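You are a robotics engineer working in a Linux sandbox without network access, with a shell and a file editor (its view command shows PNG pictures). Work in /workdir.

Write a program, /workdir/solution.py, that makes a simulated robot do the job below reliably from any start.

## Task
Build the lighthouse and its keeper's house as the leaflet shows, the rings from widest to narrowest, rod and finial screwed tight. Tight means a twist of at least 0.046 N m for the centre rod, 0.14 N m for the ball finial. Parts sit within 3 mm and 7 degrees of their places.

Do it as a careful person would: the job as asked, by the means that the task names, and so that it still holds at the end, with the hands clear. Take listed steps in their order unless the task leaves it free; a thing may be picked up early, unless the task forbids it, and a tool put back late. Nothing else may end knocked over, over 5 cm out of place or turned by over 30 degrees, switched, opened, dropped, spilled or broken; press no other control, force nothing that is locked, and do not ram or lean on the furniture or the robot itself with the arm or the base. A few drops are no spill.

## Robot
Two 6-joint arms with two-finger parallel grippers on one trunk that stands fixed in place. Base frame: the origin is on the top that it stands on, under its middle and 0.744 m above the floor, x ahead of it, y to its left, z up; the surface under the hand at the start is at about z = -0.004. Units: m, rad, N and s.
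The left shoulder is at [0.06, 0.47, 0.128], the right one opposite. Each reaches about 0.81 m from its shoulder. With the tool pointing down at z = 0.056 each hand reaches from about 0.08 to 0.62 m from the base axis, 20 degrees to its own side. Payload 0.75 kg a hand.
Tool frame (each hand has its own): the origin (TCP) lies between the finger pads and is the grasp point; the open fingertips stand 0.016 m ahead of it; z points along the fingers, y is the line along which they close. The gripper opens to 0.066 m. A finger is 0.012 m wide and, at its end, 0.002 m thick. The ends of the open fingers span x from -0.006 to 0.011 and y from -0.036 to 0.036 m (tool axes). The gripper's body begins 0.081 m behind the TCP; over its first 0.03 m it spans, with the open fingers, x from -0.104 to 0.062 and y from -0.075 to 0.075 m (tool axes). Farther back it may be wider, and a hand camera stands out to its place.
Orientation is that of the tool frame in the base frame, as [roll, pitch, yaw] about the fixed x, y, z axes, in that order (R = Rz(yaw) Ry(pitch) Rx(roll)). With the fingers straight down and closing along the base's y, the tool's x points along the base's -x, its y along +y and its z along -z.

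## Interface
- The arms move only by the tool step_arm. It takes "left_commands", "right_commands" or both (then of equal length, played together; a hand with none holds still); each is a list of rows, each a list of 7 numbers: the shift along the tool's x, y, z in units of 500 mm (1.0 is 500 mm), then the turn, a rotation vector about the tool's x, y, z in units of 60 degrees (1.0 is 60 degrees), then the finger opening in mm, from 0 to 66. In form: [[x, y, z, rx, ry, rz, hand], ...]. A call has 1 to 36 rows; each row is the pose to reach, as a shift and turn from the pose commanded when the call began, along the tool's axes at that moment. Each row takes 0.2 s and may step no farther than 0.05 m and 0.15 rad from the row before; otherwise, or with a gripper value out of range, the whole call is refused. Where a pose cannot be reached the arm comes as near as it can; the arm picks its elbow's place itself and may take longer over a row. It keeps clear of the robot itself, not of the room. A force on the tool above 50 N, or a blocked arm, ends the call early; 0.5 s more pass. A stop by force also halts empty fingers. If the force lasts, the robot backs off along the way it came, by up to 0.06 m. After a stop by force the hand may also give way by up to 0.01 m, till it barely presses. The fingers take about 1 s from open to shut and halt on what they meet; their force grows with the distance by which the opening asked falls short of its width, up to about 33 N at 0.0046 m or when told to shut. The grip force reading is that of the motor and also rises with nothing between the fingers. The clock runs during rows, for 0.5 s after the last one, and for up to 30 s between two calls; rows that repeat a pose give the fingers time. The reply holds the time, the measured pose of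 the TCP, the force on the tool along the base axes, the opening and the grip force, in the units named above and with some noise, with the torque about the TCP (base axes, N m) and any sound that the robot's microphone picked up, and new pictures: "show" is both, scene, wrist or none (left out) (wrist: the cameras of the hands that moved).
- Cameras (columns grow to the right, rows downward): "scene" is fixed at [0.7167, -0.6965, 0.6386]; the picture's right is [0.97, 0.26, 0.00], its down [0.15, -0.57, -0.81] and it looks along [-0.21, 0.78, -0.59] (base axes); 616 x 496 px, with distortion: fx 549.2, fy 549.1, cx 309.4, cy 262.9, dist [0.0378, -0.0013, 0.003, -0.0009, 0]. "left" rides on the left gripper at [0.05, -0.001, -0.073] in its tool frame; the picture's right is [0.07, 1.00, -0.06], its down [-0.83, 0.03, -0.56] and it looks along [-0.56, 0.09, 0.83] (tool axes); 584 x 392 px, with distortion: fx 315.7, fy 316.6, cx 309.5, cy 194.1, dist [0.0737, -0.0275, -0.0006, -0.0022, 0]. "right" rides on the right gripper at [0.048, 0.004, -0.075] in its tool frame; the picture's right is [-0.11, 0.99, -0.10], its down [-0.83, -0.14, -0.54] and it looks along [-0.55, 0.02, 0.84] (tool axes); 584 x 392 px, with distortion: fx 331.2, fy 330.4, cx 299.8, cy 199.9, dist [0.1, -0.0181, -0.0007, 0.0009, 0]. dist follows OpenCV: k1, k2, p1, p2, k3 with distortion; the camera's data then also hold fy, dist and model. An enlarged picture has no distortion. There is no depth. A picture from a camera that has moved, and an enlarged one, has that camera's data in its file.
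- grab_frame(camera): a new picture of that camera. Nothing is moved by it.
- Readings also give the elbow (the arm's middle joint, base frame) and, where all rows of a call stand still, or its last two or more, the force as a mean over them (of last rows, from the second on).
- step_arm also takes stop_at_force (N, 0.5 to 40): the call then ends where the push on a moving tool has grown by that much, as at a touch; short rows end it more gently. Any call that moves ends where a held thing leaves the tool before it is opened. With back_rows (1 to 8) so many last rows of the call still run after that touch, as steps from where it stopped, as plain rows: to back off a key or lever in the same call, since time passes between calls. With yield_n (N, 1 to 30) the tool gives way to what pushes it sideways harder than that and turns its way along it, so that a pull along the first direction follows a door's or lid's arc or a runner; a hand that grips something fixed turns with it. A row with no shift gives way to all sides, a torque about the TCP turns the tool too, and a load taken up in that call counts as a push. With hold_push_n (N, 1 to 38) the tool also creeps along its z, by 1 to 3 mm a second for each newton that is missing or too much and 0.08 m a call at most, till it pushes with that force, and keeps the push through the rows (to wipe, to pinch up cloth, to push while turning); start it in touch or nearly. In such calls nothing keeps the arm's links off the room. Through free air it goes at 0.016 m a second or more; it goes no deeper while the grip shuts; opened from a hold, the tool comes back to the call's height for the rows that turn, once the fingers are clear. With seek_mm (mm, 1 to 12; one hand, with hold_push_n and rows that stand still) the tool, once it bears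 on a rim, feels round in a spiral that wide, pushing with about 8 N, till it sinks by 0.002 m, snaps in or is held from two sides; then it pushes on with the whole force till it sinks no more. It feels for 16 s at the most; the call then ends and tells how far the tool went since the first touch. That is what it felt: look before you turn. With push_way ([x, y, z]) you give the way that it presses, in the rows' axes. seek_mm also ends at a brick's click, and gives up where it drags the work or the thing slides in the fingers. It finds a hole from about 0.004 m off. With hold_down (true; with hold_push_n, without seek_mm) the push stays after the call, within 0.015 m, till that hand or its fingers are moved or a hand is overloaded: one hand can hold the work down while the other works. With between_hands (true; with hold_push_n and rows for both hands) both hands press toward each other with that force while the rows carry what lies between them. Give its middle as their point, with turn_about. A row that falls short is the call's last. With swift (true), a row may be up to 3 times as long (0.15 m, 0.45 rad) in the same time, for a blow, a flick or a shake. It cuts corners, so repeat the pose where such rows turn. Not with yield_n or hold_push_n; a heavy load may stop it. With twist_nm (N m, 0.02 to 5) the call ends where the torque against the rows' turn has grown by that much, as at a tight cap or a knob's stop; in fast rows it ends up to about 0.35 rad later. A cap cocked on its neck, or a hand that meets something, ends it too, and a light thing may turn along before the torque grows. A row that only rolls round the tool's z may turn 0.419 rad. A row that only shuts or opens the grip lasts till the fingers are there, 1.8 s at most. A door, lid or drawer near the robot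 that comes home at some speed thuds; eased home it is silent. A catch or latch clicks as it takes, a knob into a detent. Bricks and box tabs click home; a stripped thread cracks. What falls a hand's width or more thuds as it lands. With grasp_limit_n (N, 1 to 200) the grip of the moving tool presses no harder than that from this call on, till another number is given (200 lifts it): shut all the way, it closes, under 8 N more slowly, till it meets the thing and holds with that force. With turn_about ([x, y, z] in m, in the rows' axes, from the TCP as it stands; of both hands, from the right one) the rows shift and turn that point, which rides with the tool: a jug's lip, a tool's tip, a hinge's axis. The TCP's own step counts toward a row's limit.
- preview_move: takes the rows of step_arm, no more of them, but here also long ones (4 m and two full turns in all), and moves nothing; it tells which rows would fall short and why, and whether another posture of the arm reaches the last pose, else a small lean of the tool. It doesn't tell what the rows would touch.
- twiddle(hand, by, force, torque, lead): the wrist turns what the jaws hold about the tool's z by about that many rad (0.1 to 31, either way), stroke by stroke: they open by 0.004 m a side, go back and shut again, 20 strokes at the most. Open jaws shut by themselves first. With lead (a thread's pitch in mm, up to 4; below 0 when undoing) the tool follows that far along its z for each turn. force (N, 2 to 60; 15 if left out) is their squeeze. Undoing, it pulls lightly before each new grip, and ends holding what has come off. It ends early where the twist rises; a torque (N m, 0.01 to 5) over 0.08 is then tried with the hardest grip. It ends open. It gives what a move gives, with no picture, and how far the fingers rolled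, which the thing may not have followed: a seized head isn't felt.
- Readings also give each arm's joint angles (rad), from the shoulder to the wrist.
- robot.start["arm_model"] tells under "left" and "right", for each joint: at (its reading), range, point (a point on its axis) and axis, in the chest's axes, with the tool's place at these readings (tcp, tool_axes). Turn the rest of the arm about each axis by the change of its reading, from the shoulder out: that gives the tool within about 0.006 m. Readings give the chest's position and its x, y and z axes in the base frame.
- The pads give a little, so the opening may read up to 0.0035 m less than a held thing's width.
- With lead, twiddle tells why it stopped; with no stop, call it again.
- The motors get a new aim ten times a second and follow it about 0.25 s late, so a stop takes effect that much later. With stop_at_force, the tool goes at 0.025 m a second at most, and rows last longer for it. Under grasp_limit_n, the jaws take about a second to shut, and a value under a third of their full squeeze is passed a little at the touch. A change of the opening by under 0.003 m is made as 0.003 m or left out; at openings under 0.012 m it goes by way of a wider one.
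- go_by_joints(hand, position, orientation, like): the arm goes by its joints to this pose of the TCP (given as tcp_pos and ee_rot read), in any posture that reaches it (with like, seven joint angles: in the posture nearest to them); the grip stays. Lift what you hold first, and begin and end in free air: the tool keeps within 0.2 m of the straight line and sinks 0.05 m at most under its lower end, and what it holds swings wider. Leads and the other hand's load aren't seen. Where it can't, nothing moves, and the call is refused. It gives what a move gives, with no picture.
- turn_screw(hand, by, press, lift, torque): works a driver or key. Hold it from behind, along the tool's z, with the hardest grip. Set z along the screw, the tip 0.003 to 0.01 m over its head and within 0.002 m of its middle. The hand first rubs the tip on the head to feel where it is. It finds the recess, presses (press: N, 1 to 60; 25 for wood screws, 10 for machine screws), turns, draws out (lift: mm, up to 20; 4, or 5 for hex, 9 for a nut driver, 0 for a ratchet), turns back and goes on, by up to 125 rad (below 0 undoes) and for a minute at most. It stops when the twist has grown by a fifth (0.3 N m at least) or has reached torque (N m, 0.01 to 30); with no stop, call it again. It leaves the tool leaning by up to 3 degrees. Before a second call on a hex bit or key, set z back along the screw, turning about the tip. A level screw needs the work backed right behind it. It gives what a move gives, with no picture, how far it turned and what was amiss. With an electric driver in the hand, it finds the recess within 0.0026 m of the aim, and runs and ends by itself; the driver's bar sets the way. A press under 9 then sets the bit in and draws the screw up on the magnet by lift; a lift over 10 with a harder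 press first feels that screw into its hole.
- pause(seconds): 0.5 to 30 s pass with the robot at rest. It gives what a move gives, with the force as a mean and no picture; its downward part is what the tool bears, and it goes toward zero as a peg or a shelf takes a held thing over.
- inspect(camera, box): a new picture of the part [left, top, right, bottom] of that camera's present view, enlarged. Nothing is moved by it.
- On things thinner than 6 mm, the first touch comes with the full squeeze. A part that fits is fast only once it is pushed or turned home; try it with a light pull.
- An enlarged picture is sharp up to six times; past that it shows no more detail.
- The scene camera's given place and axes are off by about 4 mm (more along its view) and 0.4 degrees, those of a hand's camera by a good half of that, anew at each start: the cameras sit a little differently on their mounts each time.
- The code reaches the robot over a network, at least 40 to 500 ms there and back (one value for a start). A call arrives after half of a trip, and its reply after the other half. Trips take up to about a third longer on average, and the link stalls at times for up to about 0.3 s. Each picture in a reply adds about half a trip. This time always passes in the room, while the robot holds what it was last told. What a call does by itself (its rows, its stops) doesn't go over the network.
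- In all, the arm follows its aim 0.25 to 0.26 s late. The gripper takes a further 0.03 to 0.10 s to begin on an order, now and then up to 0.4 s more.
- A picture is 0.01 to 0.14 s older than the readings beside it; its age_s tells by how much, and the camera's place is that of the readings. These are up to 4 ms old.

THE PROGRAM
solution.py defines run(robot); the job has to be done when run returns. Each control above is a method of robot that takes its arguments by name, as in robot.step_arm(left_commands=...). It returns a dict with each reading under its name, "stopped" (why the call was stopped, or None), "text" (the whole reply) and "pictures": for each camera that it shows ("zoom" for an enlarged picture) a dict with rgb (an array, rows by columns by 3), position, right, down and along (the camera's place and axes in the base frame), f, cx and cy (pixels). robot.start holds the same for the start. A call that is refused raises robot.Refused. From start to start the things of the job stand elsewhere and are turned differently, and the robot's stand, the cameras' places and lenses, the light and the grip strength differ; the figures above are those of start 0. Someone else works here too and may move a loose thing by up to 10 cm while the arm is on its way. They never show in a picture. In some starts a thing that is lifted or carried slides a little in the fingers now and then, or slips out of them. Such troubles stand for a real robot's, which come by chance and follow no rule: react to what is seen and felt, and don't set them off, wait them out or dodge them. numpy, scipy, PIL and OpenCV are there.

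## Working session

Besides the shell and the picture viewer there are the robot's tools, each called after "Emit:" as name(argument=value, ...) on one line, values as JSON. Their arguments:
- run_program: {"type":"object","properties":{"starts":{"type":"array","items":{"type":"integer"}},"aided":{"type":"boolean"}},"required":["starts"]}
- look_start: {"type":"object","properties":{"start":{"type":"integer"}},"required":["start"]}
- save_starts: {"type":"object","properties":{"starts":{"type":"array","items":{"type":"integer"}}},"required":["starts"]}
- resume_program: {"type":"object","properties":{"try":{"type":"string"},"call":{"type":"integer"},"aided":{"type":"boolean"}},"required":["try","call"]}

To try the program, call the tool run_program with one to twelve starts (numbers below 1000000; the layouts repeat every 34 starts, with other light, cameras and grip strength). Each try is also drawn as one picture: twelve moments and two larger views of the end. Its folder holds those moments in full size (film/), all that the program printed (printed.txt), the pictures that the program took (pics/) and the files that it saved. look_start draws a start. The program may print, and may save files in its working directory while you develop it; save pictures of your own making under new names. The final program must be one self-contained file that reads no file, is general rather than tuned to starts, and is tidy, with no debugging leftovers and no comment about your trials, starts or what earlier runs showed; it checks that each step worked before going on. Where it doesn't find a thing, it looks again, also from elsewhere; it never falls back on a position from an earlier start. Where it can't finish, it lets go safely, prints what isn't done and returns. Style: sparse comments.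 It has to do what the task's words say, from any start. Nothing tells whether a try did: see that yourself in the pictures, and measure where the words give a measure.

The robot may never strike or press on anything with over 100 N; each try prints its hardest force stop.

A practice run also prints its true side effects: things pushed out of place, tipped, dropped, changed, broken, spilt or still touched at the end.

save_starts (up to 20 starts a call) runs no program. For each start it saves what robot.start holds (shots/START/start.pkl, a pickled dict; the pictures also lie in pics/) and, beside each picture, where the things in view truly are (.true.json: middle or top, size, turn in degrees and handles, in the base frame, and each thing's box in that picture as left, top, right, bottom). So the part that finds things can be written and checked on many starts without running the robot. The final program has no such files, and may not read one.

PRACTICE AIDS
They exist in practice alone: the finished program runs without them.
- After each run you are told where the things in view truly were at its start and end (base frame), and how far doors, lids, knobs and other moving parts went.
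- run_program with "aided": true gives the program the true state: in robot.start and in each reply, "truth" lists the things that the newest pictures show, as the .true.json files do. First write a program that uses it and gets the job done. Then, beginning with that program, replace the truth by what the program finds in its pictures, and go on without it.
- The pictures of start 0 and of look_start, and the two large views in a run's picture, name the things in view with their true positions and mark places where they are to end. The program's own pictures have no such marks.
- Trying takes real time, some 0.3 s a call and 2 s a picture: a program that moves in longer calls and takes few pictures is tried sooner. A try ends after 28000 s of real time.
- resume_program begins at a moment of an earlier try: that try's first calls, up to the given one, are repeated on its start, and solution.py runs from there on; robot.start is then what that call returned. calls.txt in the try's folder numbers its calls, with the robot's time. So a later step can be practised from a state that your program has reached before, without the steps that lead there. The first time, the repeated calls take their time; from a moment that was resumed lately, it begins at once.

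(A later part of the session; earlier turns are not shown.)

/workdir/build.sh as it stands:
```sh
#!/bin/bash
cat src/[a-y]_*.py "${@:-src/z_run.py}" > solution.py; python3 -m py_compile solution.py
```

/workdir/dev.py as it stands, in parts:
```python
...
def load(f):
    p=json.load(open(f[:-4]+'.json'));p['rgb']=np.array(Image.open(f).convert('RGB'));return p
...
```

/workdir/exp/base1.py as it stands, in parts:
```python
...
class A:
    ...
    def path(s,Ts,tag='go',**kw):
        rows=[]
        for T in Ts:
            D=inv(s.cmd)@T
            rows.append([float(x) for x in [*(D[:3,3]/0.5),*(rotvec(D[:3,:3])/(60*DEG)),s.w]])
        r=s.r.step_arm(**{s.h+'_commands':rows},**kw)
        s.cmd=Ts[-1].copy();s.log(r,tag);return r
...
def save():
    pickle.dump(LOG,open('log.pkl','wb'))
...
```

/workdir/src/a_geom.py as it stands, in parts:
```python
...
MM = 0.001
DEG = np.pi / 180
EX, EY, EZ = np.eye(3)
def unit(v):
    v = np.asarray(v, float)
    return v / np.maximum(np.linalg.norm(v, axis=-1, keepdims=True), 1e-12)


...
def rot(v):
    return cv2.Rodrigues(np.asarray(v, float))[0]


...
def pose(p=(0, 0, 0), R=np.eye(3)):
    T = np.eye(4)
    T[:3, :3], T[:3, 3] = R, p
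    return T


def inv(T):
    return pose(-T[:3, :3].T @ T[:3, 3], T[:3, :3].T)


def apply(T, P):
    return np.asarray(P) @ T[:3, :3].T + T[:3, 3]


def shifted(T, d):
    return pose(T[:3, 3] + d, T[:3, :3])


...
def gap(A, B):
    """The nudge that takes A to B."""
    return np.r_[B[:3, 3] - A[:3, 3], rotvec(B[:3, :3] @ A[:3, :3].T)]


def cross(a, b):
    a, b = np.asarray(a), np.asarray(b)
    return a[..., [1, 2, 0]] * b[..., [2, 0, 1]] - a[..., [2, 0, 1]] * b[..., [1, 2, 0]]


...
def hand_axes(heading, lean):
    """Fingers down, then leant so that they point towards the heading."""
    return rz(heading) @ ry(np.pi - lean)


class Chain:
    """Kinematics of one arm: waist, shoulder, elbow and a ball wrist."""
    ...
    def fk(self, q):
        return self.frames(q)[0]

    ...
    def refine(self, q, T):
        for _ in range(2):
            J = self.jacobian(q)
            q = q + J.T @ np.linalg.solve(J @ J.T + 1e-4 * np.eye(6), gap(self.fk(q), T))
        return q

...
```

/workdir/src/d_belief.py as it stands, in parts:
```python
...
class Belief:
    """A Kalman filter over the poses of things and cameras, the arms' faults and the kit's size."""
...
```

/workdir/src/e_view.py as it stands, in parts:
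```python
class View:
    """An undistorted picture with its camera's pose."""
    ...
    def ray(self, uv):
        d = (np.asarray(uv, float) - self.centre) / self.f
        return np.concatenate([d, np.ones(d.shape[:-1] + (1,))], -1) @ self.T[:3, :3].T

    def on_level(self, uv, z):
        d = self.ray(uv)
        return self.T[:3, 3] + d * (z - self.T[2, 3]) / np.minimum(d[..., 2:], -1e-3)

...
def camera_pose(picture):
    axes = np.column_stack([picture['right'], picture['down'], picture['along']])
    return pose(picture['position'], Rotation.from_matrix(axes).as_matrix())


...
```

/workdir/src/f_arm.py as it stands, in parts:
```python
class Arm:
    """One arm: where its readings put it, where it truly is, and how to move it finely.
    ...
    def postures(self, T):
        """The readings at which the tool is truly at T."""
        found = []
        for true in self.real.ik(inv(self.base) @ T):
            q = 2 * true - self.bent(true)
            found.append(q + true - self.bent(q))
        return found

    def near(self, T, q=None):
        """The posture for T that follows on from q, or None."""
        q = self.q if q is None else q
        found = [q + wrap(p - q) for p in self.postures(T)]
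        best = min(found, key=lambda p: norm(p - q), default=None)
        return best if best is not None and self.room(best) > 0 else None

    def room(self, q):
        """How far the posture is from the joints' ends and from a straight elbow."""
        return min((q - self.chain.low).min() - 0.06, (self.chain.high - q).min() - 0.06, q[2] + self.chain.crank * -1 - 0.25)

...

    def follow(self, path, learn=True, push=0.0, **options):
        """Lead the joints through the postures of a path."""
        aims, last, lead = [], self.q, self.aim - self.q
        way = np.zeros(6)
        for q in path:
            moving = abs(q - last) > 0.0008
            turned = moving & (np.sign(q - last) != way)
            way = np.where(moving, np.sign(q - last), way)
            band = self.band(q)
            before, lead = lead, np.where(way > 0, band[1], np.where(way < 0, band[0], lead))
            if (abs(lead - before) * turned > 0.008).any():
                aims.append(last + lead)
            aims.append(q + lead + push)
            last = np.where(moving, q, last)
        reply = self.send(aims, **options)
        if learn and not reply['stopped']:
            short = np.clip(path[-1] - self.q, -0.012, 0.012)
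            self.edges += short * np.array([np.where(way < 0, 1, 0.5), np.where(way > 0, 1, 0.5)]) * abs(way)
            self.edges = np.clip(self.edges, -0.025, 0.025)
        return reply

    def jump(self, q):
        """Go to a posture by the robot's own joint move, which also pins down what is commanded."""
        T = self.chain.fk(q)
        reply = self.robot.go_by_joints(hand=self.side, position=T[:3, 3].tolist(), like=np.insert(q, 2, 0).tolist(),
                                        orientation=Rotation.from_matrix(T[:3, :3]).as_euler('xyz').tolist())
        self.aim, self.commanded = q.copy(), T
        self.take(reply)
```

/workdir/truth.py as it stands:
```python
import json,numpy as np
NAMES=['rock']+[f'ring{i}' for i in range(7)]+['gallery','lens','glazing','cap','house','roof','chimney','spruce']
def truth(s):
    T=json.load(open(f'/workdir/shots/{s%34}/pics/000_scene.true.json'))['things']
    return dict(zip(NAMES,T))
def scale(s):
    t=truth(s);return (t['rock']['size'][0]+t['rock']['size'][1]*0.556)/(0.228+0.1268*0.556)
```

```bash
cd /workdir; python3 - <<'E'
import pickle,numpy as np
np.set_printoptions(linewidth=250,suppress=True,precision=0)
L=pickle.load(open('runs/012_start7/log.pkl','rb'))
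f=lambda x:' '.join('%3d'%round(v*1000) for v in x)
for j in (0,1,2,5):
    E=[e for e in L if e[0]==j];A=np.array([e[1] for e in E]);Q=np.array([e[3] for e in E])
    print('ramp',j)
    for k in (0,2,3,4,5):
        if k!=j: print(' q-aim',k,f(Q[:,k]-A[:,k]))
E
head -c 1500 runs/012_start7/calls.txt
```

```text
ramp 0
 q-aim 2  10  10  10  10  10  10  10  10  10  10  10  10  10  10  10  10  10  10  10  10  10  10  10  10  10  10  10  10  10  10  10  10  10  10  10  10  10  10  10  10
 q-aim 3 -10   1   1  -1  -1  -1  -3  -6  -8 -10   1  -8  -8  -8  -4  -1  -1   1   2  -4  -4  -3   1   2   4  -3  -4  -4  -3   1   2   6   6   6   2   1  -1  -3  -4  -8
 q-aim 4   9   9   9   7   7   7   6   6   4   4  -1  -1  -1  -1  -1  -1  -1  -1  -1  -1  -1  -1  -1  -1  -1  -1  -1  -1  -1  -1  -1  -1  -1  -1  -1  -1   0   0   0   0
 q-aim 5  10   0   0   3   2  -2   0   7   7  10   0   7   7   5   2  -7  -4  -4  -7   2   0  -5  -5  -5  -9  -2   0   0   0   0  -5 -11 -11  -9  -4   0   0   2   5  10
ramp 1
 q-aim 0   1   1   1   1   1   1  -3  -1  -1  -1  -1  -1  -1  -1  -1  -1  -1  -1  -1  -1  -1  -1  -1  -1  -1  -1   1   2   2   2   2   2   2   2   2   2   1   1   1   1
 q-aim 2  10  10  10  10  10  10  10  10  12   9   9   9   9   9   9   9   9   9   9   9   7   7   7   7   7   7   7   7   7   7   7   7   7   7   7   7   7   7   7   7
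 q-aim 3  -8  -4  -3  -1 -10 -10   4  -3  -6  -4   1  -3  -4   1   1  -6  -6  -6   1   1   1   1   1  -1  -1  -3  -6  -8  -8 -10 -11 -11 -11  -1  -1  -3   4   6   2   2
 q-aim 4   0   0   0  -7  -5  -5  -5  -5  -3   2   0   2   4   0   0   0  -1   0   4   4   4   4   4   4   4   4   7   4   6   6   6   6   2   2   2  -1  -3  -3   0   0
 q-aim 5  10   0  -4  -5  10  10  -7   3   5   0  -2   0   3   2   2   7   7   8  -2  -2  -2  -2  -2  -2  -2   0   5   7   8   8  10  10  10  -5  -5   2  -5  -7  -7  -9
ramp 2
 q-aim 0   1   1   1   1   1   1   1   1   1   1   1   1   1   1   1   1   1   1   1   1   1   1   1   1   1  -1  -1  -1  -1  -1  -1  -1  -1  -1  -1  -1  -1  -1  -1  -1
 q-aim 3   2  -6  -1   1   1   1   1   1   1  -4  -4  -4  -4  -4  -3   2   2   2   2  -1  -1  -1   1   4   4   4   4 -10  -4  -4  -4  -6 -10 -10 -10   6  -6  -6  -6  -4
 q-aim 4   0   4   4   0   4   4   2  -3  -3   2   2   2   2   2   6   0   0   2   2   2   4   4   6   4   4   4   6   4   4   4   4   9   4   2  -1  -3   2   2   0  -3
 q-aim 5  -9   5   2  -2  -2  -2  -2  -2  -2   3   3   3   3   3   2  -4  -4  -4  -2  -4  -5  -5  -5  -9  -9  -9  -9   7   7   5   5   7   8   8   8 -11   8   8   8   3
ramp 5
 q-aim 0   1   1   1   1   1   1   1   1   1   1   1   1   1   1   1   1   1   1   1   1   1   1   1   1   1   1   1   1   1   1   1   1   1   1   1   1   1   1   1   1
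 q-aim 2   3   3   3   3   3   3   3   3   3   3   3   3   3   3   3   3   3   3   3   3   3   3   3   3   3   3   3   3   3   3   3   3   3   3   3   3   3   3   3   3
 q-aim 3  -6  -1  -1  -1  -1  -1  -1  -1  -1  -1  -3  -3  -3  -3  -3   1   1   2  -1  -1  -1  -1   2   2  -1  -3  -3  -3   2   2  -1  -1  -1  -1  -1  -1  -3  -3  -3  -3
 q-aim 4   2   2   2   2   0   0   0   0   0   0   0   0   0   0   0   0   2   2   2   2   2   2   2   2   2   4   2   2   2   2   2   2   2   2   2   2   2   2   2   2
1 1.9 s go_by_joints
2 3.9 s go_by_joints
3 5.7 s go_by_joints
4 6.5 s step_arm
5 7.3 s step_arm
6 8.1 s step_arm
7 8.9 s step_arm
8 9.6 s step_arm
9 10.4 s step_arm
10 11.2 s step_arm
11 12.0 s step_arm
12 12.8 s step_arm
13 13.6 s step_arm
14 14.4 s step_arm
15 15.2 s step_arm
16 15.9 s step_arm
17 16.7 s step_arm
18 17.5 s step_arm
19 18.3 s step_arm
20 19.1 s step_arm
21 19.9 s step_arm
22 20.7 s step_arm
23 21.5 s step_arm
24 22.3 s step_arm
25 23.0 s step_arm
26 23.8 s step_arm
27 24.6 s step_arm
28 25.4 s step_arm
29 26.2 s step_arm
30 27.0 s step_arm
31 27.8 s step_arm
32 28.6 s step_arm
33 29.4 s step_arm
34 30.1 s step_arm
35 30.9 s step_arm
36 31.7 s step_arm
37 32.5 s step_arm
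38 33.3 s step_arm
39 34.1 s step_arm
40 34.9 s step_arm
41 35.7 s step_arm
42 36.5 s step_arm
43 37.2 s step_arm
44 38.0 s step_arm
45 38.8 s step_arm
46 39.6 s step_arm
47 40.4 s step_arm
48 41.2 s step_arm
49 42.0 s step_arm
50 42.9 s step_arm
51 43.6 s step_arm
52 44.4 s step_arm
53 45.4 s step_arm
54 46.2 s step_arm
55 47.0 s step_arm
56 47.8 s step_arm
57 48.6 s step_arm
58 49.4 s step_arm
59 50.1 s step_arm
60 50.9 s step_arm
61 51.7 s step_arm
62 52.5 s step_arm
63 53.3 s step_arm
64 54.1 s step_arm
65 54.9 s step_arm
66 55.7 s step_arm
67 56.5 s step_arm
68 57.2 s step_arm
69 58.0 s step_arm
70 58.8 s step_arm
71 59.6 s step_arm
72 60.4 s step_arm
73 61.2 s step_arm
74 62.0 s step_arm
75 62.9 s step_arm
76 63.6 s step_arm
77 64.4 s step_arm
78 65.2 s step_arm
79 66.0 s step_arm
80 6
```

```bash
cd /workdir; cat > dev.py <<'E'
import glob,json,pickle,sys,os,time
for _f in sorted(glob.glob('/workdir/src/[a-y]_*.py')): exec(compile(open(_f).read(),_f,'exec'))
from truth import truth,NAMES,scale as _scale
from PIL import Image
np.set_printoptions(precision=2,suppress=True,linewidth=220)
def kscale(s): return _scale(s)*0.9625*MM
def load(f):
    p=json.load(open(f[:-4]+'.json'));p['rgb']=np.array(Image.open(f).convert('RGB'));return p
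def sheet(ims,out,cols):
    w=max(i.shape[1] for i in ims);h=max(i.shape[0] for i in ims)
    W=np.zeros((h*((len(ims)+cols-1)//cols),w*min(cols,len(ims)),3),np.uint8)
    for k,i in enumerate(ims): W[(k//cols)*h:(k//cols)*h+i.shape[0],(k%cols)*w:(k%cols)*w+i.shape[1]]=i
    Image.fromarray(W).save(out)
def logpics(run):
    L=pickle.load(open(run+'/log.pkl','rb'));files=sorted(glob.glob(run+'/pics/*zoom.png'));k=0
    for e in L:
        if 'zoom' in e['r']['pictures']: e['file']=files[k];k+=1
    return L
def meas(r,h): return pose(r[h+'_tcp_pos'],Rotation.from_euler('xyz',r[h+'_ee_rot']).as_matrix())
def start(s): return pickle.load(open(f'/workdir/shots/{s}/start.pkl','rb'))
def chain(h,s=4): st=start(s);return Chain(st['arm_model'][h],np.array(st['chest position']))
E
python3 - <<'E'
from dev import *
K=chain('left',7)
L=pickle.load(open('runs/012_start7/log.pkl','rb'))
f=lambda x:' '.join('%3d'%round(v) for v in x)
for j in (0,4,5):
    E=[e for e in L if e[0]==j]
    G=np.array([gap(K.fk(e[1]),K.fk(e[2])) for e in E])*1000
    print('ramp',j,E[0][1])
    for k in range(6): print(' ',k,f(G[:,k]*(10 if k<3 else 1)))
E
```

```text
ramp 0 [ 0.72  0.19  1.57  0.19  0.7  -0.29]
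  0 -18 -20 -17 -17 -15  -8 -15 -15 -11  -7  -7  -4 -14 -21 -27 -17 -25 -25 -25 -23 -20 -20 -18 -17 -17 -20 -26 -25 -24 -21 -21 -17  -9  -2   4   1  -6  -7  -9 -12
  1  36  30  29  28  27  34  23  22  26  30  18  21  11   3  -2   4  -4   0  -2   0   3   3   5   5   5   6   0   1   2   1   2   5  13  21  28  28  20  20  16  16
  2 -98 -96 -95 -93 -92 -92 -89 -92 -89 -89 -84 -85 -84 -84 -83 -83 -83 -82 -82 -83 -84 -83 -82 -83 -82 -83 -84 -83 -84 -82 -81 -80 -80 -80 -81 -82 -85 -84 -83 -87
  3  19  16  17  15  16  17  17  17  17  17  10  13  13  13  13  14  13  12  10  13  14  13  13  10  10  13  13  14  12  10  10  11  10  10  10   9  11  13  12  12
  4  21  21  20  20  19  17  16  17  16  16  13  11  11  11  11   9  10  11  11  11  10   9  10  12  12  11  11  10  11  14  14  12  14  14  14  13  14  12  13  13
  5   5   0   1   4   1   0   0   2   4   6   0   5   2   0  -6  -7  -5  -5  -7  -5  -4  -6  -5  -5  -7  -3  -5  -4  -5  -2  -4  -5  -4  -2   3   5   2   1   2   6
ramp 4 [ 0.71  0.19  1.57  0.19  0.7  -0.29]
  0   3  -9  -4  -1   2  -6  -3   0   2   5   5   8   3   1  -2  -4 -11  -6  -7  -9 -12 -16 -18 -21  -8  -8 -11 -14 -16 -17 -24 -25 -20 -13 -10  -8  -4   0   2   2
  1   1   0   0  -1  -4   4   3   1  -1  -2   3   2   4   8   9  11   8   5   9  11  12   7   8  10   5   5   7   8  10  14   9  13  11   4   2   0   1   0  -1   5
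  2 -78 -82 -81 -78 -75 -81 -79 -76 -74 -72 -76 -74 -78 -81 -84 -86 -88 -84 -88 -90 -93 -90 -93 -95 -82 -83 -85 -88 -90 -93 -93 -96 -92 -87 -84 -82 -80 -78 -75 -78
  3  12  10  12  10   9  13  12  11   9  10  11  10  12  13  14  16  14  13  17  18  19  15  16  18  13  14  15  17  18  22  19  20  17  14  12  11  11  11   9  12
  4   8  15  13  12  10  12  10   9   7   7   8   7   9  11  12  14  18  15  16  18  19  22  23  25  17  16  17  19  21  20  24  26  23  18  16  15  12   9   8   8
  5   3   2   0   0   1   2   2   2   3   3   4   4   3   4   4   4   5   4   5   4   4   2   2   2   2   3   3   3   2   2  -2  -2  -3  -2  -2  -1  -1  -1  -1   0
ramp 5 [ 0.71  0.19  1.57  0.19  0.7  -0.28]
  0  -1  -1  -1  -2  -1  -1   0   0   0   0   1   1   2   1   1  -2  -4  -3  -2  -2  -2  -2  -6  -6  -4  -3  -3  -3  -6  -6  -4  -4  -4  -4  -4  -3  -2  -2  -2  -2
  1   8   0   0  -1  -1  -1   0   0   0   0   1   2   1   1   1  -2  -1  -1   1   2   2   2   0   0   3   4   4   4   0   0   2   2   2   2   2   2   3   3   3   3
  2 -81 -78 -78 -78 -78 -78 -78 -78 -78 -78 -79 -79 -79 -79 -79 -78 -80 -80 -80 -80 -80 -80 -81 -81 -82 -82 -82 -82 -81 -81 -82 -82 -82 -82 -82 -81 -82 -82 -82 -82
  3  14  12  13  14  11  12  11  12  13  11  12  13  12  11  11  11  11  10  11  10  10   9  12  11  12  11  10  10  11  10  12  11  12  12  13  12  11  12  13  14
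  4  10  11  10   9  12  11  10   9   8  11  10   9  10  11  12   9  12  13  13  14  15  16  13  14  13  14  15  16  13  14  13  14  13  12  11  14  13  12  11  10
  5   0  -2  -3  -5  -2  -3  -2  -4  -5   0   1  -1   1   2   4  -5  -4  -2  -1   0   2   3  -4  -2   0   1   3   5  -3  -1   0   2   0  -2  -3   0   1   0  -2  -3
```

```bash
cd /workdir; python3 - <<'E'
s=open('src/f_arm.py').read()
s=s.replace("def follow(self, path, learn=True,","def follow(self, path, learn=0.5,").replace("short = np.clip(path[-1]","short = learn * np.clip(path[-1]").replace("q[2] + self.chain.crank * -1 - 0.25","q[2] - self.chain.crank - 0.25")
open('src/f_arm.py','w').write(s)
E
cat > exp/e6.py <<'E'
import pickle
def run(robot):
    B=Belief();arms=[Arm(robot,h,B) for h in('left','right')]
    rng=np.random.default_rng(int(robot.start['left_tcp_pos'][0]*1e4));LOG=[];R={}
    for a,sg in zip(arms,(1,-1)):
        a.jump(a.postures(pose([0.30,0.5*sg,0.30],hand_axes(0,0.3)))[0])
    for a,sg in zip(arms,(1,-1)):
        n=0
        while n<15:
            T=pose([rng.uniform(0.42,0.55),sg*rng.uniform(-0.05,0.3),rng.uniform(0.13,0.28)],hand_axes(-sg*rng.uniform(0,1.2),rng.uniform(20,55)*DEG))
            q=a.near(T)
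            if q is None or q[4]<0.4: continue
            n+=1;q0=a.q;V=n%5
            m=int(abs(q-q0).max()/0.08)+4
            s=np.linspace(0,1,m+1)[1:];s=s*s*(3-2*s)
            a.follow([q0+(q-q0)*k for k in s]+[q],learn=0.3)
            bias=np.zeros(3)
            for k in range(8):
                T=shifted(T,[rng.normal()*0.001*(k<3),rng.normal()*0.001*(k<3),-0.003])
                W=shifted(T,bias)
                if V>=3: W[:3,:3]=rot(0.25*gap(a.T,T)[3:])@a.T[:3,:3]
                q=a.near(W);q0=a.q.copy()
                a.follow([q0+(q-q0)*0.6,q,q],learn=[0.4,0,0,0.4,0][V])
                e=gap(a.T,T)
                if V in(2,4): bias+=0.4*e[:3]
                LOG.append((V,a.side,q0,q,a.q.copy(),a.aim.copy()))
                if k>1: R.setdefault(V,[]).append(e*1000)
        a.jump(a.postures(pose([0.30,0.5*sg,0.30],hand_axes(0,0.3)))[0])
        print(np.round(a.edges*1000))
    for V in sorted(R): print(V,np.round(np.sqrt(np.mean(np.square(R[V]),0)),2))
    pickle.dump(LOG,open('log.pkl','wb'))
E
./build.sh exp/e6.py
```

```text
(no output)
```

Emit:
run_program(starts=[7,13], aided=true)

```text
start 7: the program ran to its end; ended at 450 s after 274 calls; force stops 0; side effects: none; picture: runs/013_start7/film.png
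truly, at the start (base frame, m): rock base middle [0.414, 0.036, 0.016], turned 92.0 degrees; tower ring middle [0.526, -0.08, 0.013], turned -15.0 degrees; tower ring middle [0.576, 0.249, 0.013], turned -147.0 degrees; tower ring middle [0.339, -0.312, 0.007], turned -147.0 degrees; tower ring middle [0.643, -0.226, 0.013], turned 38.0 degrees; tower ring middle [0.614, -0.069, 0.013], turned -105.0 degrees; tower ring middle [0.641, -0.134, 0.013], turned -68.0 degrees; tower ring middle [0.268, 0.49, 0.007], turned 180.0 degrees; gallery middle [0.404, -0.181, 0.01], turned 22.0 degrees; beacon lens middle [0.489, 0.379, 0.012], turned 56.0 degrees; lamp glazing middle [0.3, 0.311, 0.016], turned 54.0 degrees; tower roof middle [0.317, 0.216, 0.01], turned 35.0 degrees; keeper house middle [0.305, 0.421, 0.021], turned 86.0 degrees; house roof middle [0.453, -0.257, 0.016], turned 55.0 degrees; chimney middle [0.394, 0.358, 0.012], turned 144.0 degrees; toy spruce middle [0.499, -0.191, 0.031], turned 66.0 degrees
truly, at the end (base frame, m): rock base middle [0.414, 0.036, 0.016], turned 92.0 degrees; tower ring middle [0.526, -0.08, 0.013], turned -15.0 degrees; tower ring middle [0.576, 0.249, 0.013], turned -147.0 degrees; tower ring middle [0.339, -0.312, 0.007], turned -147.0 degrees; tower ring middle [0.643, -0.226, 0.013], turned 38.0 degrees; tower ring middle [0.614, -0.069, 0.013], turned -105.0 degrees; tower ring middle [0.641, -0.134, 0.013], turned -68.0 degrees; tower ring middle [0.268, 0.49, 0.007], turned 180.0 degrees; gallery middle [0.404, -0.181, 0.01], turned 22.0 degrees; beacon lens middle [0.489, 0.379, 0.012], turned 56.0 degrees; lamp glazing middle [0.3, 0.311, 0.016], turned 54.0 degrees; tower roof middle [0.317, 0.216, 0.01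], turned 35.0 degrees; keeper house middle [0.305, 0.421, 0.021], turned 86.0 degrees; house roof middle [0.453, -0.257, 0.016], turned 55.0 degrees; chimney middle [0.394, 0.358, 0.012], turned 144.0 degrees; toy spruce middle [0.499, -0.191, 0.031], turned 66.0 degrees
[[ 0. -4.  8. -8.  0.  6.]
 [-1. -3.  7. -6. -5.  6.]]
[[ 0. -2.  6. -0.  2.  1.]
 [-1. -0.  1.  1. -3. -6.]]
0 [0.75 0.66 1.23 3.17 3.3  3.27]
1 [0.49 0.62 0.92 2.41 2.96 3.13]
2 [0.88 0.89 1.19 3.1  3.62 3.43]
3 [0.65 0.8  1.59 3.45 3.96 3.86]
4 [0.64 0.89 1.89 5.86 4.58 6.19]

start 13: the program ran to its end; ended at 449 s after 274 calls; force stops 0; side effects: none; picture: runs/013_start13/film.png
truly, at the start (base frame, m): rock base middle [0.404, 0.067, 0.018], turned 98.0 degrees; tower ring middle [0.368, 0.404, 0.015], turned -113.0 degrees; tower ring middle [0.256, 0.304, 0.009], turned -117.0 degrees; tower ring middle [0.49, -0.246, 0.015], turned -49.0 degrees; tower ring middle [0.347, -0.193, 0.015], turned 115.0 degrees; tower ring middle [0.576, 0.103, 0.015], turned -151.0 degrees; tower ring middle [0.563, -0.224, 0.015], turned 56.0 degrees; tower ring middle [0.493, 0.481, 0.012], turned -45.0 degrees; gallery middle [0.36, -0.126, 0.012], turned 68.0 degrees; beacon lens middle [0.478, 0.407, 0.013], turned 33.0 degrees; lamp glazing middle [0.353, 0.258, 0.018], turned 94.0 degrees; tower roof middle [0.602, 0.026, 0.012], turned 107.0 degrees; keeper house middle [0.271, 0.376, 0.02], turned -147.0 degrees; house roof middle [0.318, -0.315, 0.011], turned -85.0 degrees; chimney middle [0.582, 0.268, 0.013], turned -105.0 degrees; toy spruce middle [0.395, -0.338, 0.032], turned 0.0 degrees
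truly, at the end (base frame, m): rock base middle [0.404, 0.067, 0.018], turned 98.0 degrees; tower ring middle [0.368, 0.404, 0.015], turned -113.0 degrees; tower ring middle [0.256, 0.304, 0.009], turned -117.0 degrees; tower ring middle [0.49, -0.246, 0.015], turned -49.0 degrees; tower ring middle [0.347, -0.193, 0.015], turned 115.0 degrees; tower ring middle [0.576, 0.103, 0.015], turned -151.0 degrees; tower ring middle [0.563, -0.224, 0.015], turned 56.0 degrees; tower ring middle [0.493, 0.481, 0.012], turned -45.0 degrees; gallery middle [0.36, -0.126, 0.012], turned 68.0 degrees; beacon lens middle [0.478, 0.407, 0.013], turned 33.0 degrees; lamp glazing middle [0.353, 0.258, 0.018], turned 94.0 degrees; tower roof middle [0.602, 0.026, 0.012], turned 107.0 degrees; keeper house middle [0.271, 0.376, 0.02], turned -147.0 degrees; house roof middle [0.318, -0.315, 0.011], turned -85.0 degrees; chimney middle [0.582, 0.268, 0.013], turned -105.0 degrees; toy spruce middle [0.395, -0.338, 0.032], turned 0.0 degrees
[[ 2. -2.  6.  1. -2. -0.]
 [-0.  0.  0. -2. -5. -1.]]
[[ 1. -1.  6. -0. -3. -0.]
 [-0. -2.  3.  1. -5.  1.]]
0 [0.45 0.53 1.29 2.34 2.16 2.72]
1 [0.53 0.53 0.88 2.76 2.7  2.83]
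2 [0.54 0.56 0.8  3.07 3.21 3.1 ]
3 [0.48 0.5  0.56 3.13 3.67 4.66]
4 [0.51 0.52 1.06 6.12 5.42 6.97]
```

```bash
cd /workdir; python3 - <<'E'
from dev import *
L=[]
for s in (7,13): L+=[(chain(e[1],s),)+e for e in pickle.load(open(f'runs/013_start{s}/log.pkl','rb')) if e[0] in(1,2)]
R=np.array([e[5]-e[4] for e in L])*1000;Dq=np.array([e[4]-e[3] for e in L])*1000
print('mean',R.mean(0),'sd',R.std(0));print(np.corrcoef(R.T))
for j in range(6):
    out=[]
    for lo,hi in((-99,-8),(-8,-3),(-3,-0.8),(-0.8,0.8),(0.8,3),(3,8),(8,99)):
        m=(Dq[:,j]>lo)&(Dq[:,j]<=hi);out.append('%4.1f±%3.1f(%d)'%(R[m,j].mean(),R[m,j].std(),m.sum()) if m.any() else '-')
    print(j,*out)
for st in (0.005,0.01,0.0175,0.02):
    D=[]
    for K,V,h,q0,q,qm,aim in L:
        T=K.fk(aim);e=Rotation.from_matrix(T[:3,:3]).as_euler('xyz');T2=pose(T[:3,3],Rotation.from_euler('xyz',np.round(e/st)*st).as_matrix())
        D.append(K.refine(aim,T2)-aim)
    D=np.array(D);print(st,np.array([np.corrcoef(D[:,j],R[:,j])[0,1] for j in range(6)]))
print('lag1',[round(np.corrcoef(R[1:,j],R[:-1,j])[0,1],2) for j in range(6)])
E
```

```text
mean [-0.18  0.3  -0.73  0.53  0.83 -0.55] sd [1.5  2.29 4.49 4.65 4.22 5.01]
[[ 1.    0.1  -0.03 -0.39 -0.06  0.47]
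 [ 0.1   1.   -0.66  0.1   0.45 -0.14]
 [-0.03 -0.66  1.    0.02 -0.76  0.02]
 [-0.39  0.1   0.02  1.   -0.1  -0.72]
 [-0.06  0.45 -0.76 -0.1   1.    0.03]
 [ 0.47 -0.14  0.02 -0.72  0.03  1.  ]]
0 -  0.2±2.0(14) -0.2±1.1(42) -0.2±1.2(67)  0.1±1.8(51) -1.1±1.3(18) -
1 -1.3±3.2(8)  1.7±3.4(27)  0.4±1.7(30) -0.4±1.8(36)  0.5±1.7(49)  0.1±2.0(36) -0.3±1.9(6)
2  0.5±3.9(2) -4.3±0.0(1) -2.5±3.0(7) -0.2±4.7(2)  4.0±3.7(8)  0.3±3.5(52) -1.4±4.7(120)
3  6.1±5.9(12)  0.1±4.1(33)  0.6±3.7(25)  0.7±2.3(37)  2.4±3.3(30) -0.5±4.4(30) -3.0±6.1(25)
4  1.9±4.2(130) -1.3±3.4(53) -4.1±1.7(5)  1.0±0.8(3) -2.1±0.0(1) - -
5  2.5±5.6(31) -0.7±5.0(42) -0.9±3.6(21) -0.1±5.1(22)  0.1±4.5(23) -1.9±3.4(27) -3.2±5.0(26)
0.005 [-0.01 -0.3  -0.14 -0.06 -0.24 -0.1 ]
0.01 [-0.02  0.22  0.13  0.03  0.08 -0.  ]
0.0175 [-0.2   0.08  0.02 -0.01  0.02 -0.03]
0.02 [-0.07 -0.12  0.01  0.13 -0.02  0.13]
lag1 [np.float64(0.27), np.float64(0.18), np.float64(0.13), np.float64(0.4), np.float64(0.43), np.float64(0.42)]
```

```bash
cd /workdir
sed -i 's/learn=0.5,/learn=0.15,/' src/f_arm.py
python3 - <<'E'
from dev import *
ims=[]
for s in (0,1,3,5,6,8):
    im=load(f'shots/{s}/pics/000_scene.png')['rgb'].copy();cv2.putText(im,str(s),(5,20),0,0.7,(255,0,255),2);ims.append(im)
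sheet(ims,'v/a.png',3)
E
```

```text
(no output)
```

View /workdir/v/a.png

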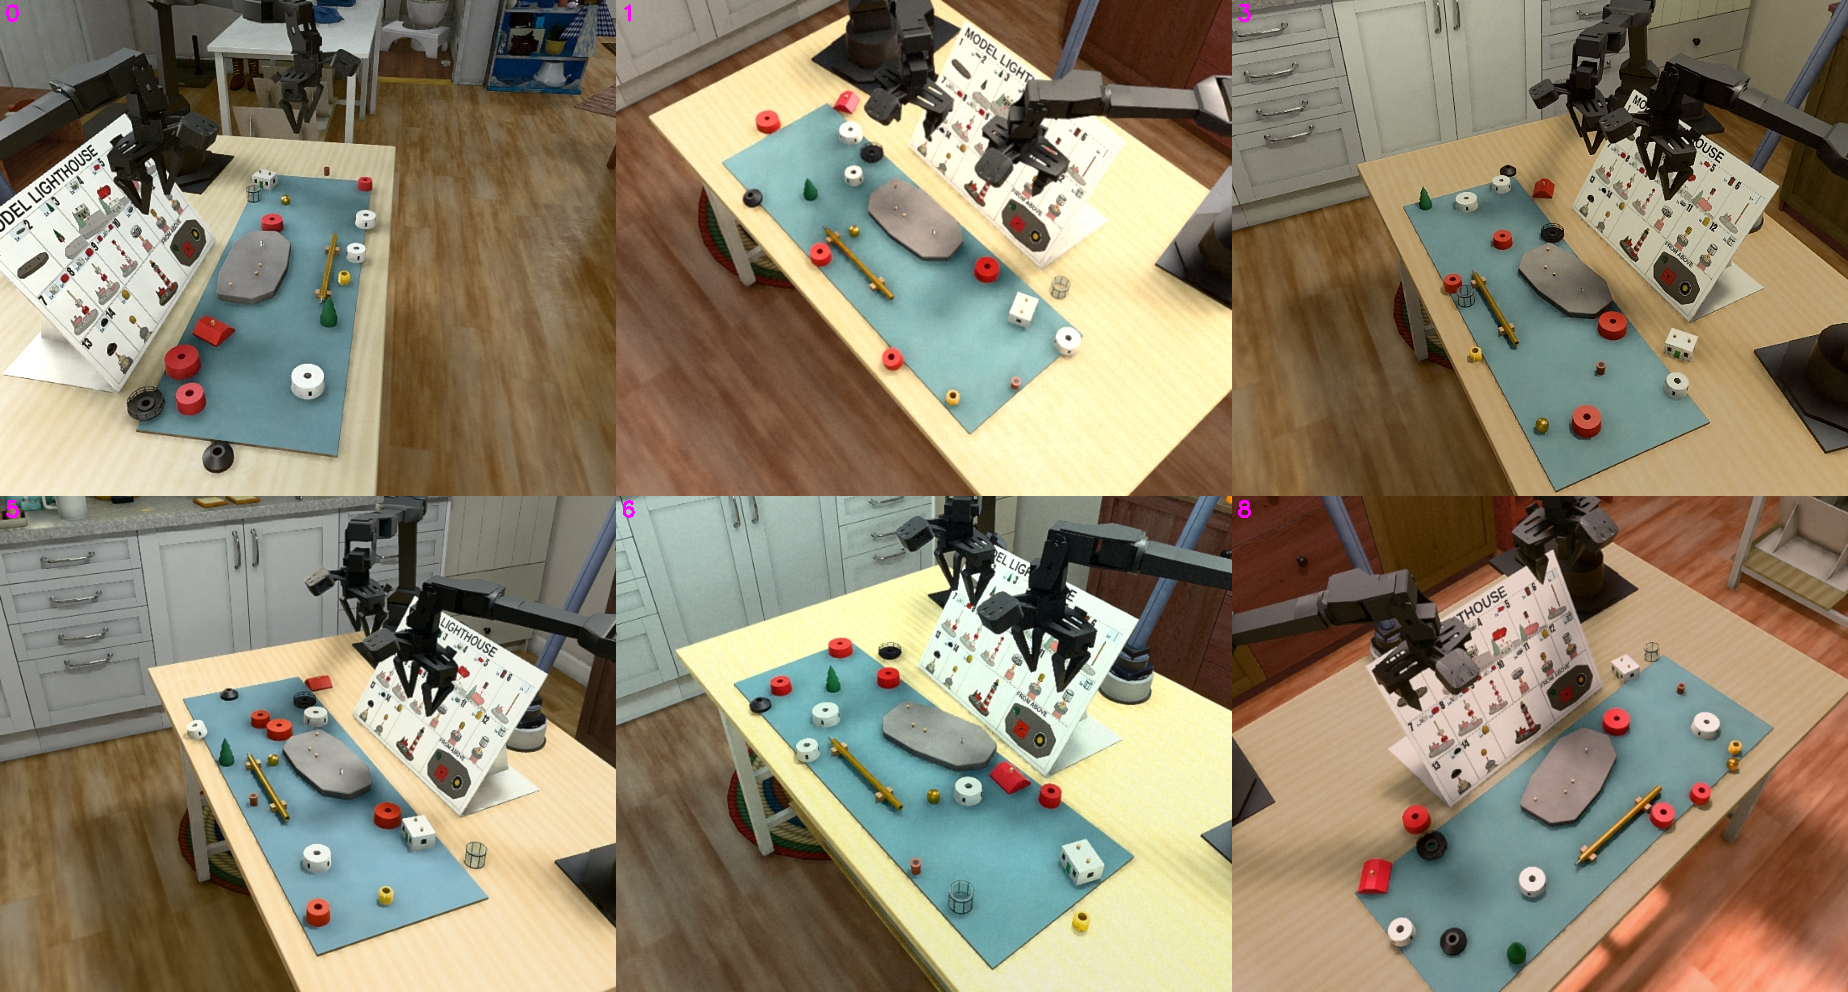

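```bash
cd /workdir; python3 - <<'E'
from dev import *
np.set_printoptions(precision=3,suppress=True,linewidth=220)
D={1:([(107,161),(212,104),(466,336),(354,433)],[(291,153),(427,267)],[(346,22),None]),
3:([(171,206),(284,177),(477,423),(324,491)],[(340,209),(471,320)],[(400,89),(546,183)]),
5:([(183,203),(301,181),(488,402),(318,459)],[(355,216),(463,318)],[None,(546,182)]),
8:([None,(125,397),(428,159),(540,232)],[(220,308),(371,190)],[(137,166),(321,54)])}
for s,(M,B,Tp) in D.items():
    p=start(s)['pictures']['scene'];v=View(p,camera_pose(p));z=truth(s)['rock']['foot_top_z'][0]
    und=lambda u:cv2.undistortPoints(np.array([[u]],float),np.array([[p['f'],0,p['cx']],[0,p['fy'],p['cy']],[0,0,1]]),np.array(p['dist']))[0,0]*p['f']+v.centre
    m=[v.on_level(und(u),z) if u else None for u in M];b=[v.on_level(und(u),z-0.0065) for u in B]
    ey=unit(m[2]-m[1]);ex=cross(ey,EZ);o=(m[1]+m[2])/2;F=inv(pose(o,np.c_[ex,ey,EZ]))
    print(s,'k %.3f'%_scale(s),'origin',o,'yaw %.1f'%(np.arctan2(ex[1],ex[0])/DEG),'rock',apply(F,truth(s)['rock']['centre']),truth(s)['rock']['yaw'])
    print('  mat',*[apply(F,x) for x in m if x is not None]);print('  bottom',*[apply(F,x) for x in b])
    for u,bb in zip(Tp,b):
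        if u: d=v.ray(und(u));e=v.T[:3,3];print('  top',apply(F,e+d*((bb-e)@ey)/(d@ey)))
E
```

```text
Traceback (most recent call last):
  File "<stdin>", line 12, in <module>
NameError: name '_scale' is not defined. Did you mean: 'kscale'?
```

```bash
cd /workdir; sed -i 's/scale as _scale/scale as tscale/; s/_scale(s)\*/tscale(s)*/' dev.py; python3 - <<'E'
from dev import *
np.set_printoptions(precision=3,suppress=True,linewidth=220)
D={1:([(107,161),(212,104),(466,336),(354,433)],[(291,153),(427,267)],[(346,22),None]),
3:([(171,206),(284,177),(477,423),(324,491)],[(340,209),(471,320)],[(400,89),(546,183)]),
5:([(183,203),(301,181),(488,402),(318,459)],[(355,216),(463,318)],[None,(546,182)]),
8:([None,(125,397),(428,159),(540,232)],[(220,308),(371,190)],[(137,166),(321,54)])}
for s,(M,B,Tp) in D.items():
    p=start(s)['pictures']['scene'];v=View(p,camera_pose(p));z=truth(s)['rock']['foot_top_z'][0]
    und=lambda u:cv2.undistortPoints(np.array([[u]],float),np.array([[p['f'],0,p['cx']],[0,p['fy'],p['cy']],[0,0,1]]),np.array(p['dist']))[0,0]*p['f']+v.centre
    m=[v.on_level(und(u),z) if u else None for u in M];b=[v.on_level(und(u),z-0.0065) for u in B]
    ey=unit(m[2]-m[1]);ex=cross(ey,EZ);o=(m[1]+m[2])/2;F=inv(pose(o,np.c_[ex,ey,EZ]))
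    print(s,'k %.3f'%tscale(s),'origin',o,'yaw %.1f'%(np.arctan2(ex[1],ex[0])/DEG),'rock',apply(F,truth(s)['rock']['centre']),truth(s)['rock']['yaw'])
    print('  mat',*[apply(F,x) for x in m if x is not None]);print('  bottom',*[apply(F,x) for x in b])
    for u,bb in zip(Tp,b):
        if u: d=v.ray(und(u));e=v.T[:3,3];print('  top',apply(F,e+d*((bb-e)@ey)/(d@ey)))
E
```

```text
1 k 0.983 origin [ 0.313 -0.06  -0.001] yaw -10.4 rock [0.078 0.012 0.014] 84.0
  mat [ 0.281 -0.4    0.   ] [ 0.    -0.398  0.   ] [0.    0.398 0.   ] [0.28 0.4  0.  ]
  bottom [-0.047 -0.164 -0.007] [-0.059  0.245 -0.007]
  top [-0.194 -0.164  0.271]
3 k 0.983 origin [ 0.377  0.108 -0.002] yaw 9.0 rock [ 0.067 -0.017  0.015] 113.0
  mat [ 0.284 -0.395 -0.   ] [ 0.    -0.391  0.   ] [0.    0.391 0.   ] [0.279 0.391 0.   ]
  bottom [-0.068 -0.224 -0.007] [-0.133  0.194 -0.006]
  top [-0.201 -0.224  0.267]
  top [-0.228  0.194  0.283]
5 k 1.040 origin [ 0.354 -0.012  0.001] yaw 3.4 rock [ 0.087 -0.023  0.015] 101.0
  mat [ 0.301 -0.416 -0.   ] [ 0.    -0.414 -0.   ] [0.    0.414 0.   ] [0.294 0.415 0.   ]
  bottom [-0.057 -0.212 -0.007] [-0.084  0.209 -0.007]
  top [-0.217  0.209  0.252]
8 k 0.992 origin [0.401 0.063 0.003] yaw 4.9 rock [0.081 0.022 0.014] 110.0
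  mat [ 0.    -0.397  0.   ] [0.    0.397 0.   ] [0.288 0.398 0.   ]
  bottom [-0.027 -0.174 -0.006] [-0.03   0.243 -0.006]
  top [-0.183 -0.174  0.253]
  top [-0.186  0.243  0.251]
```

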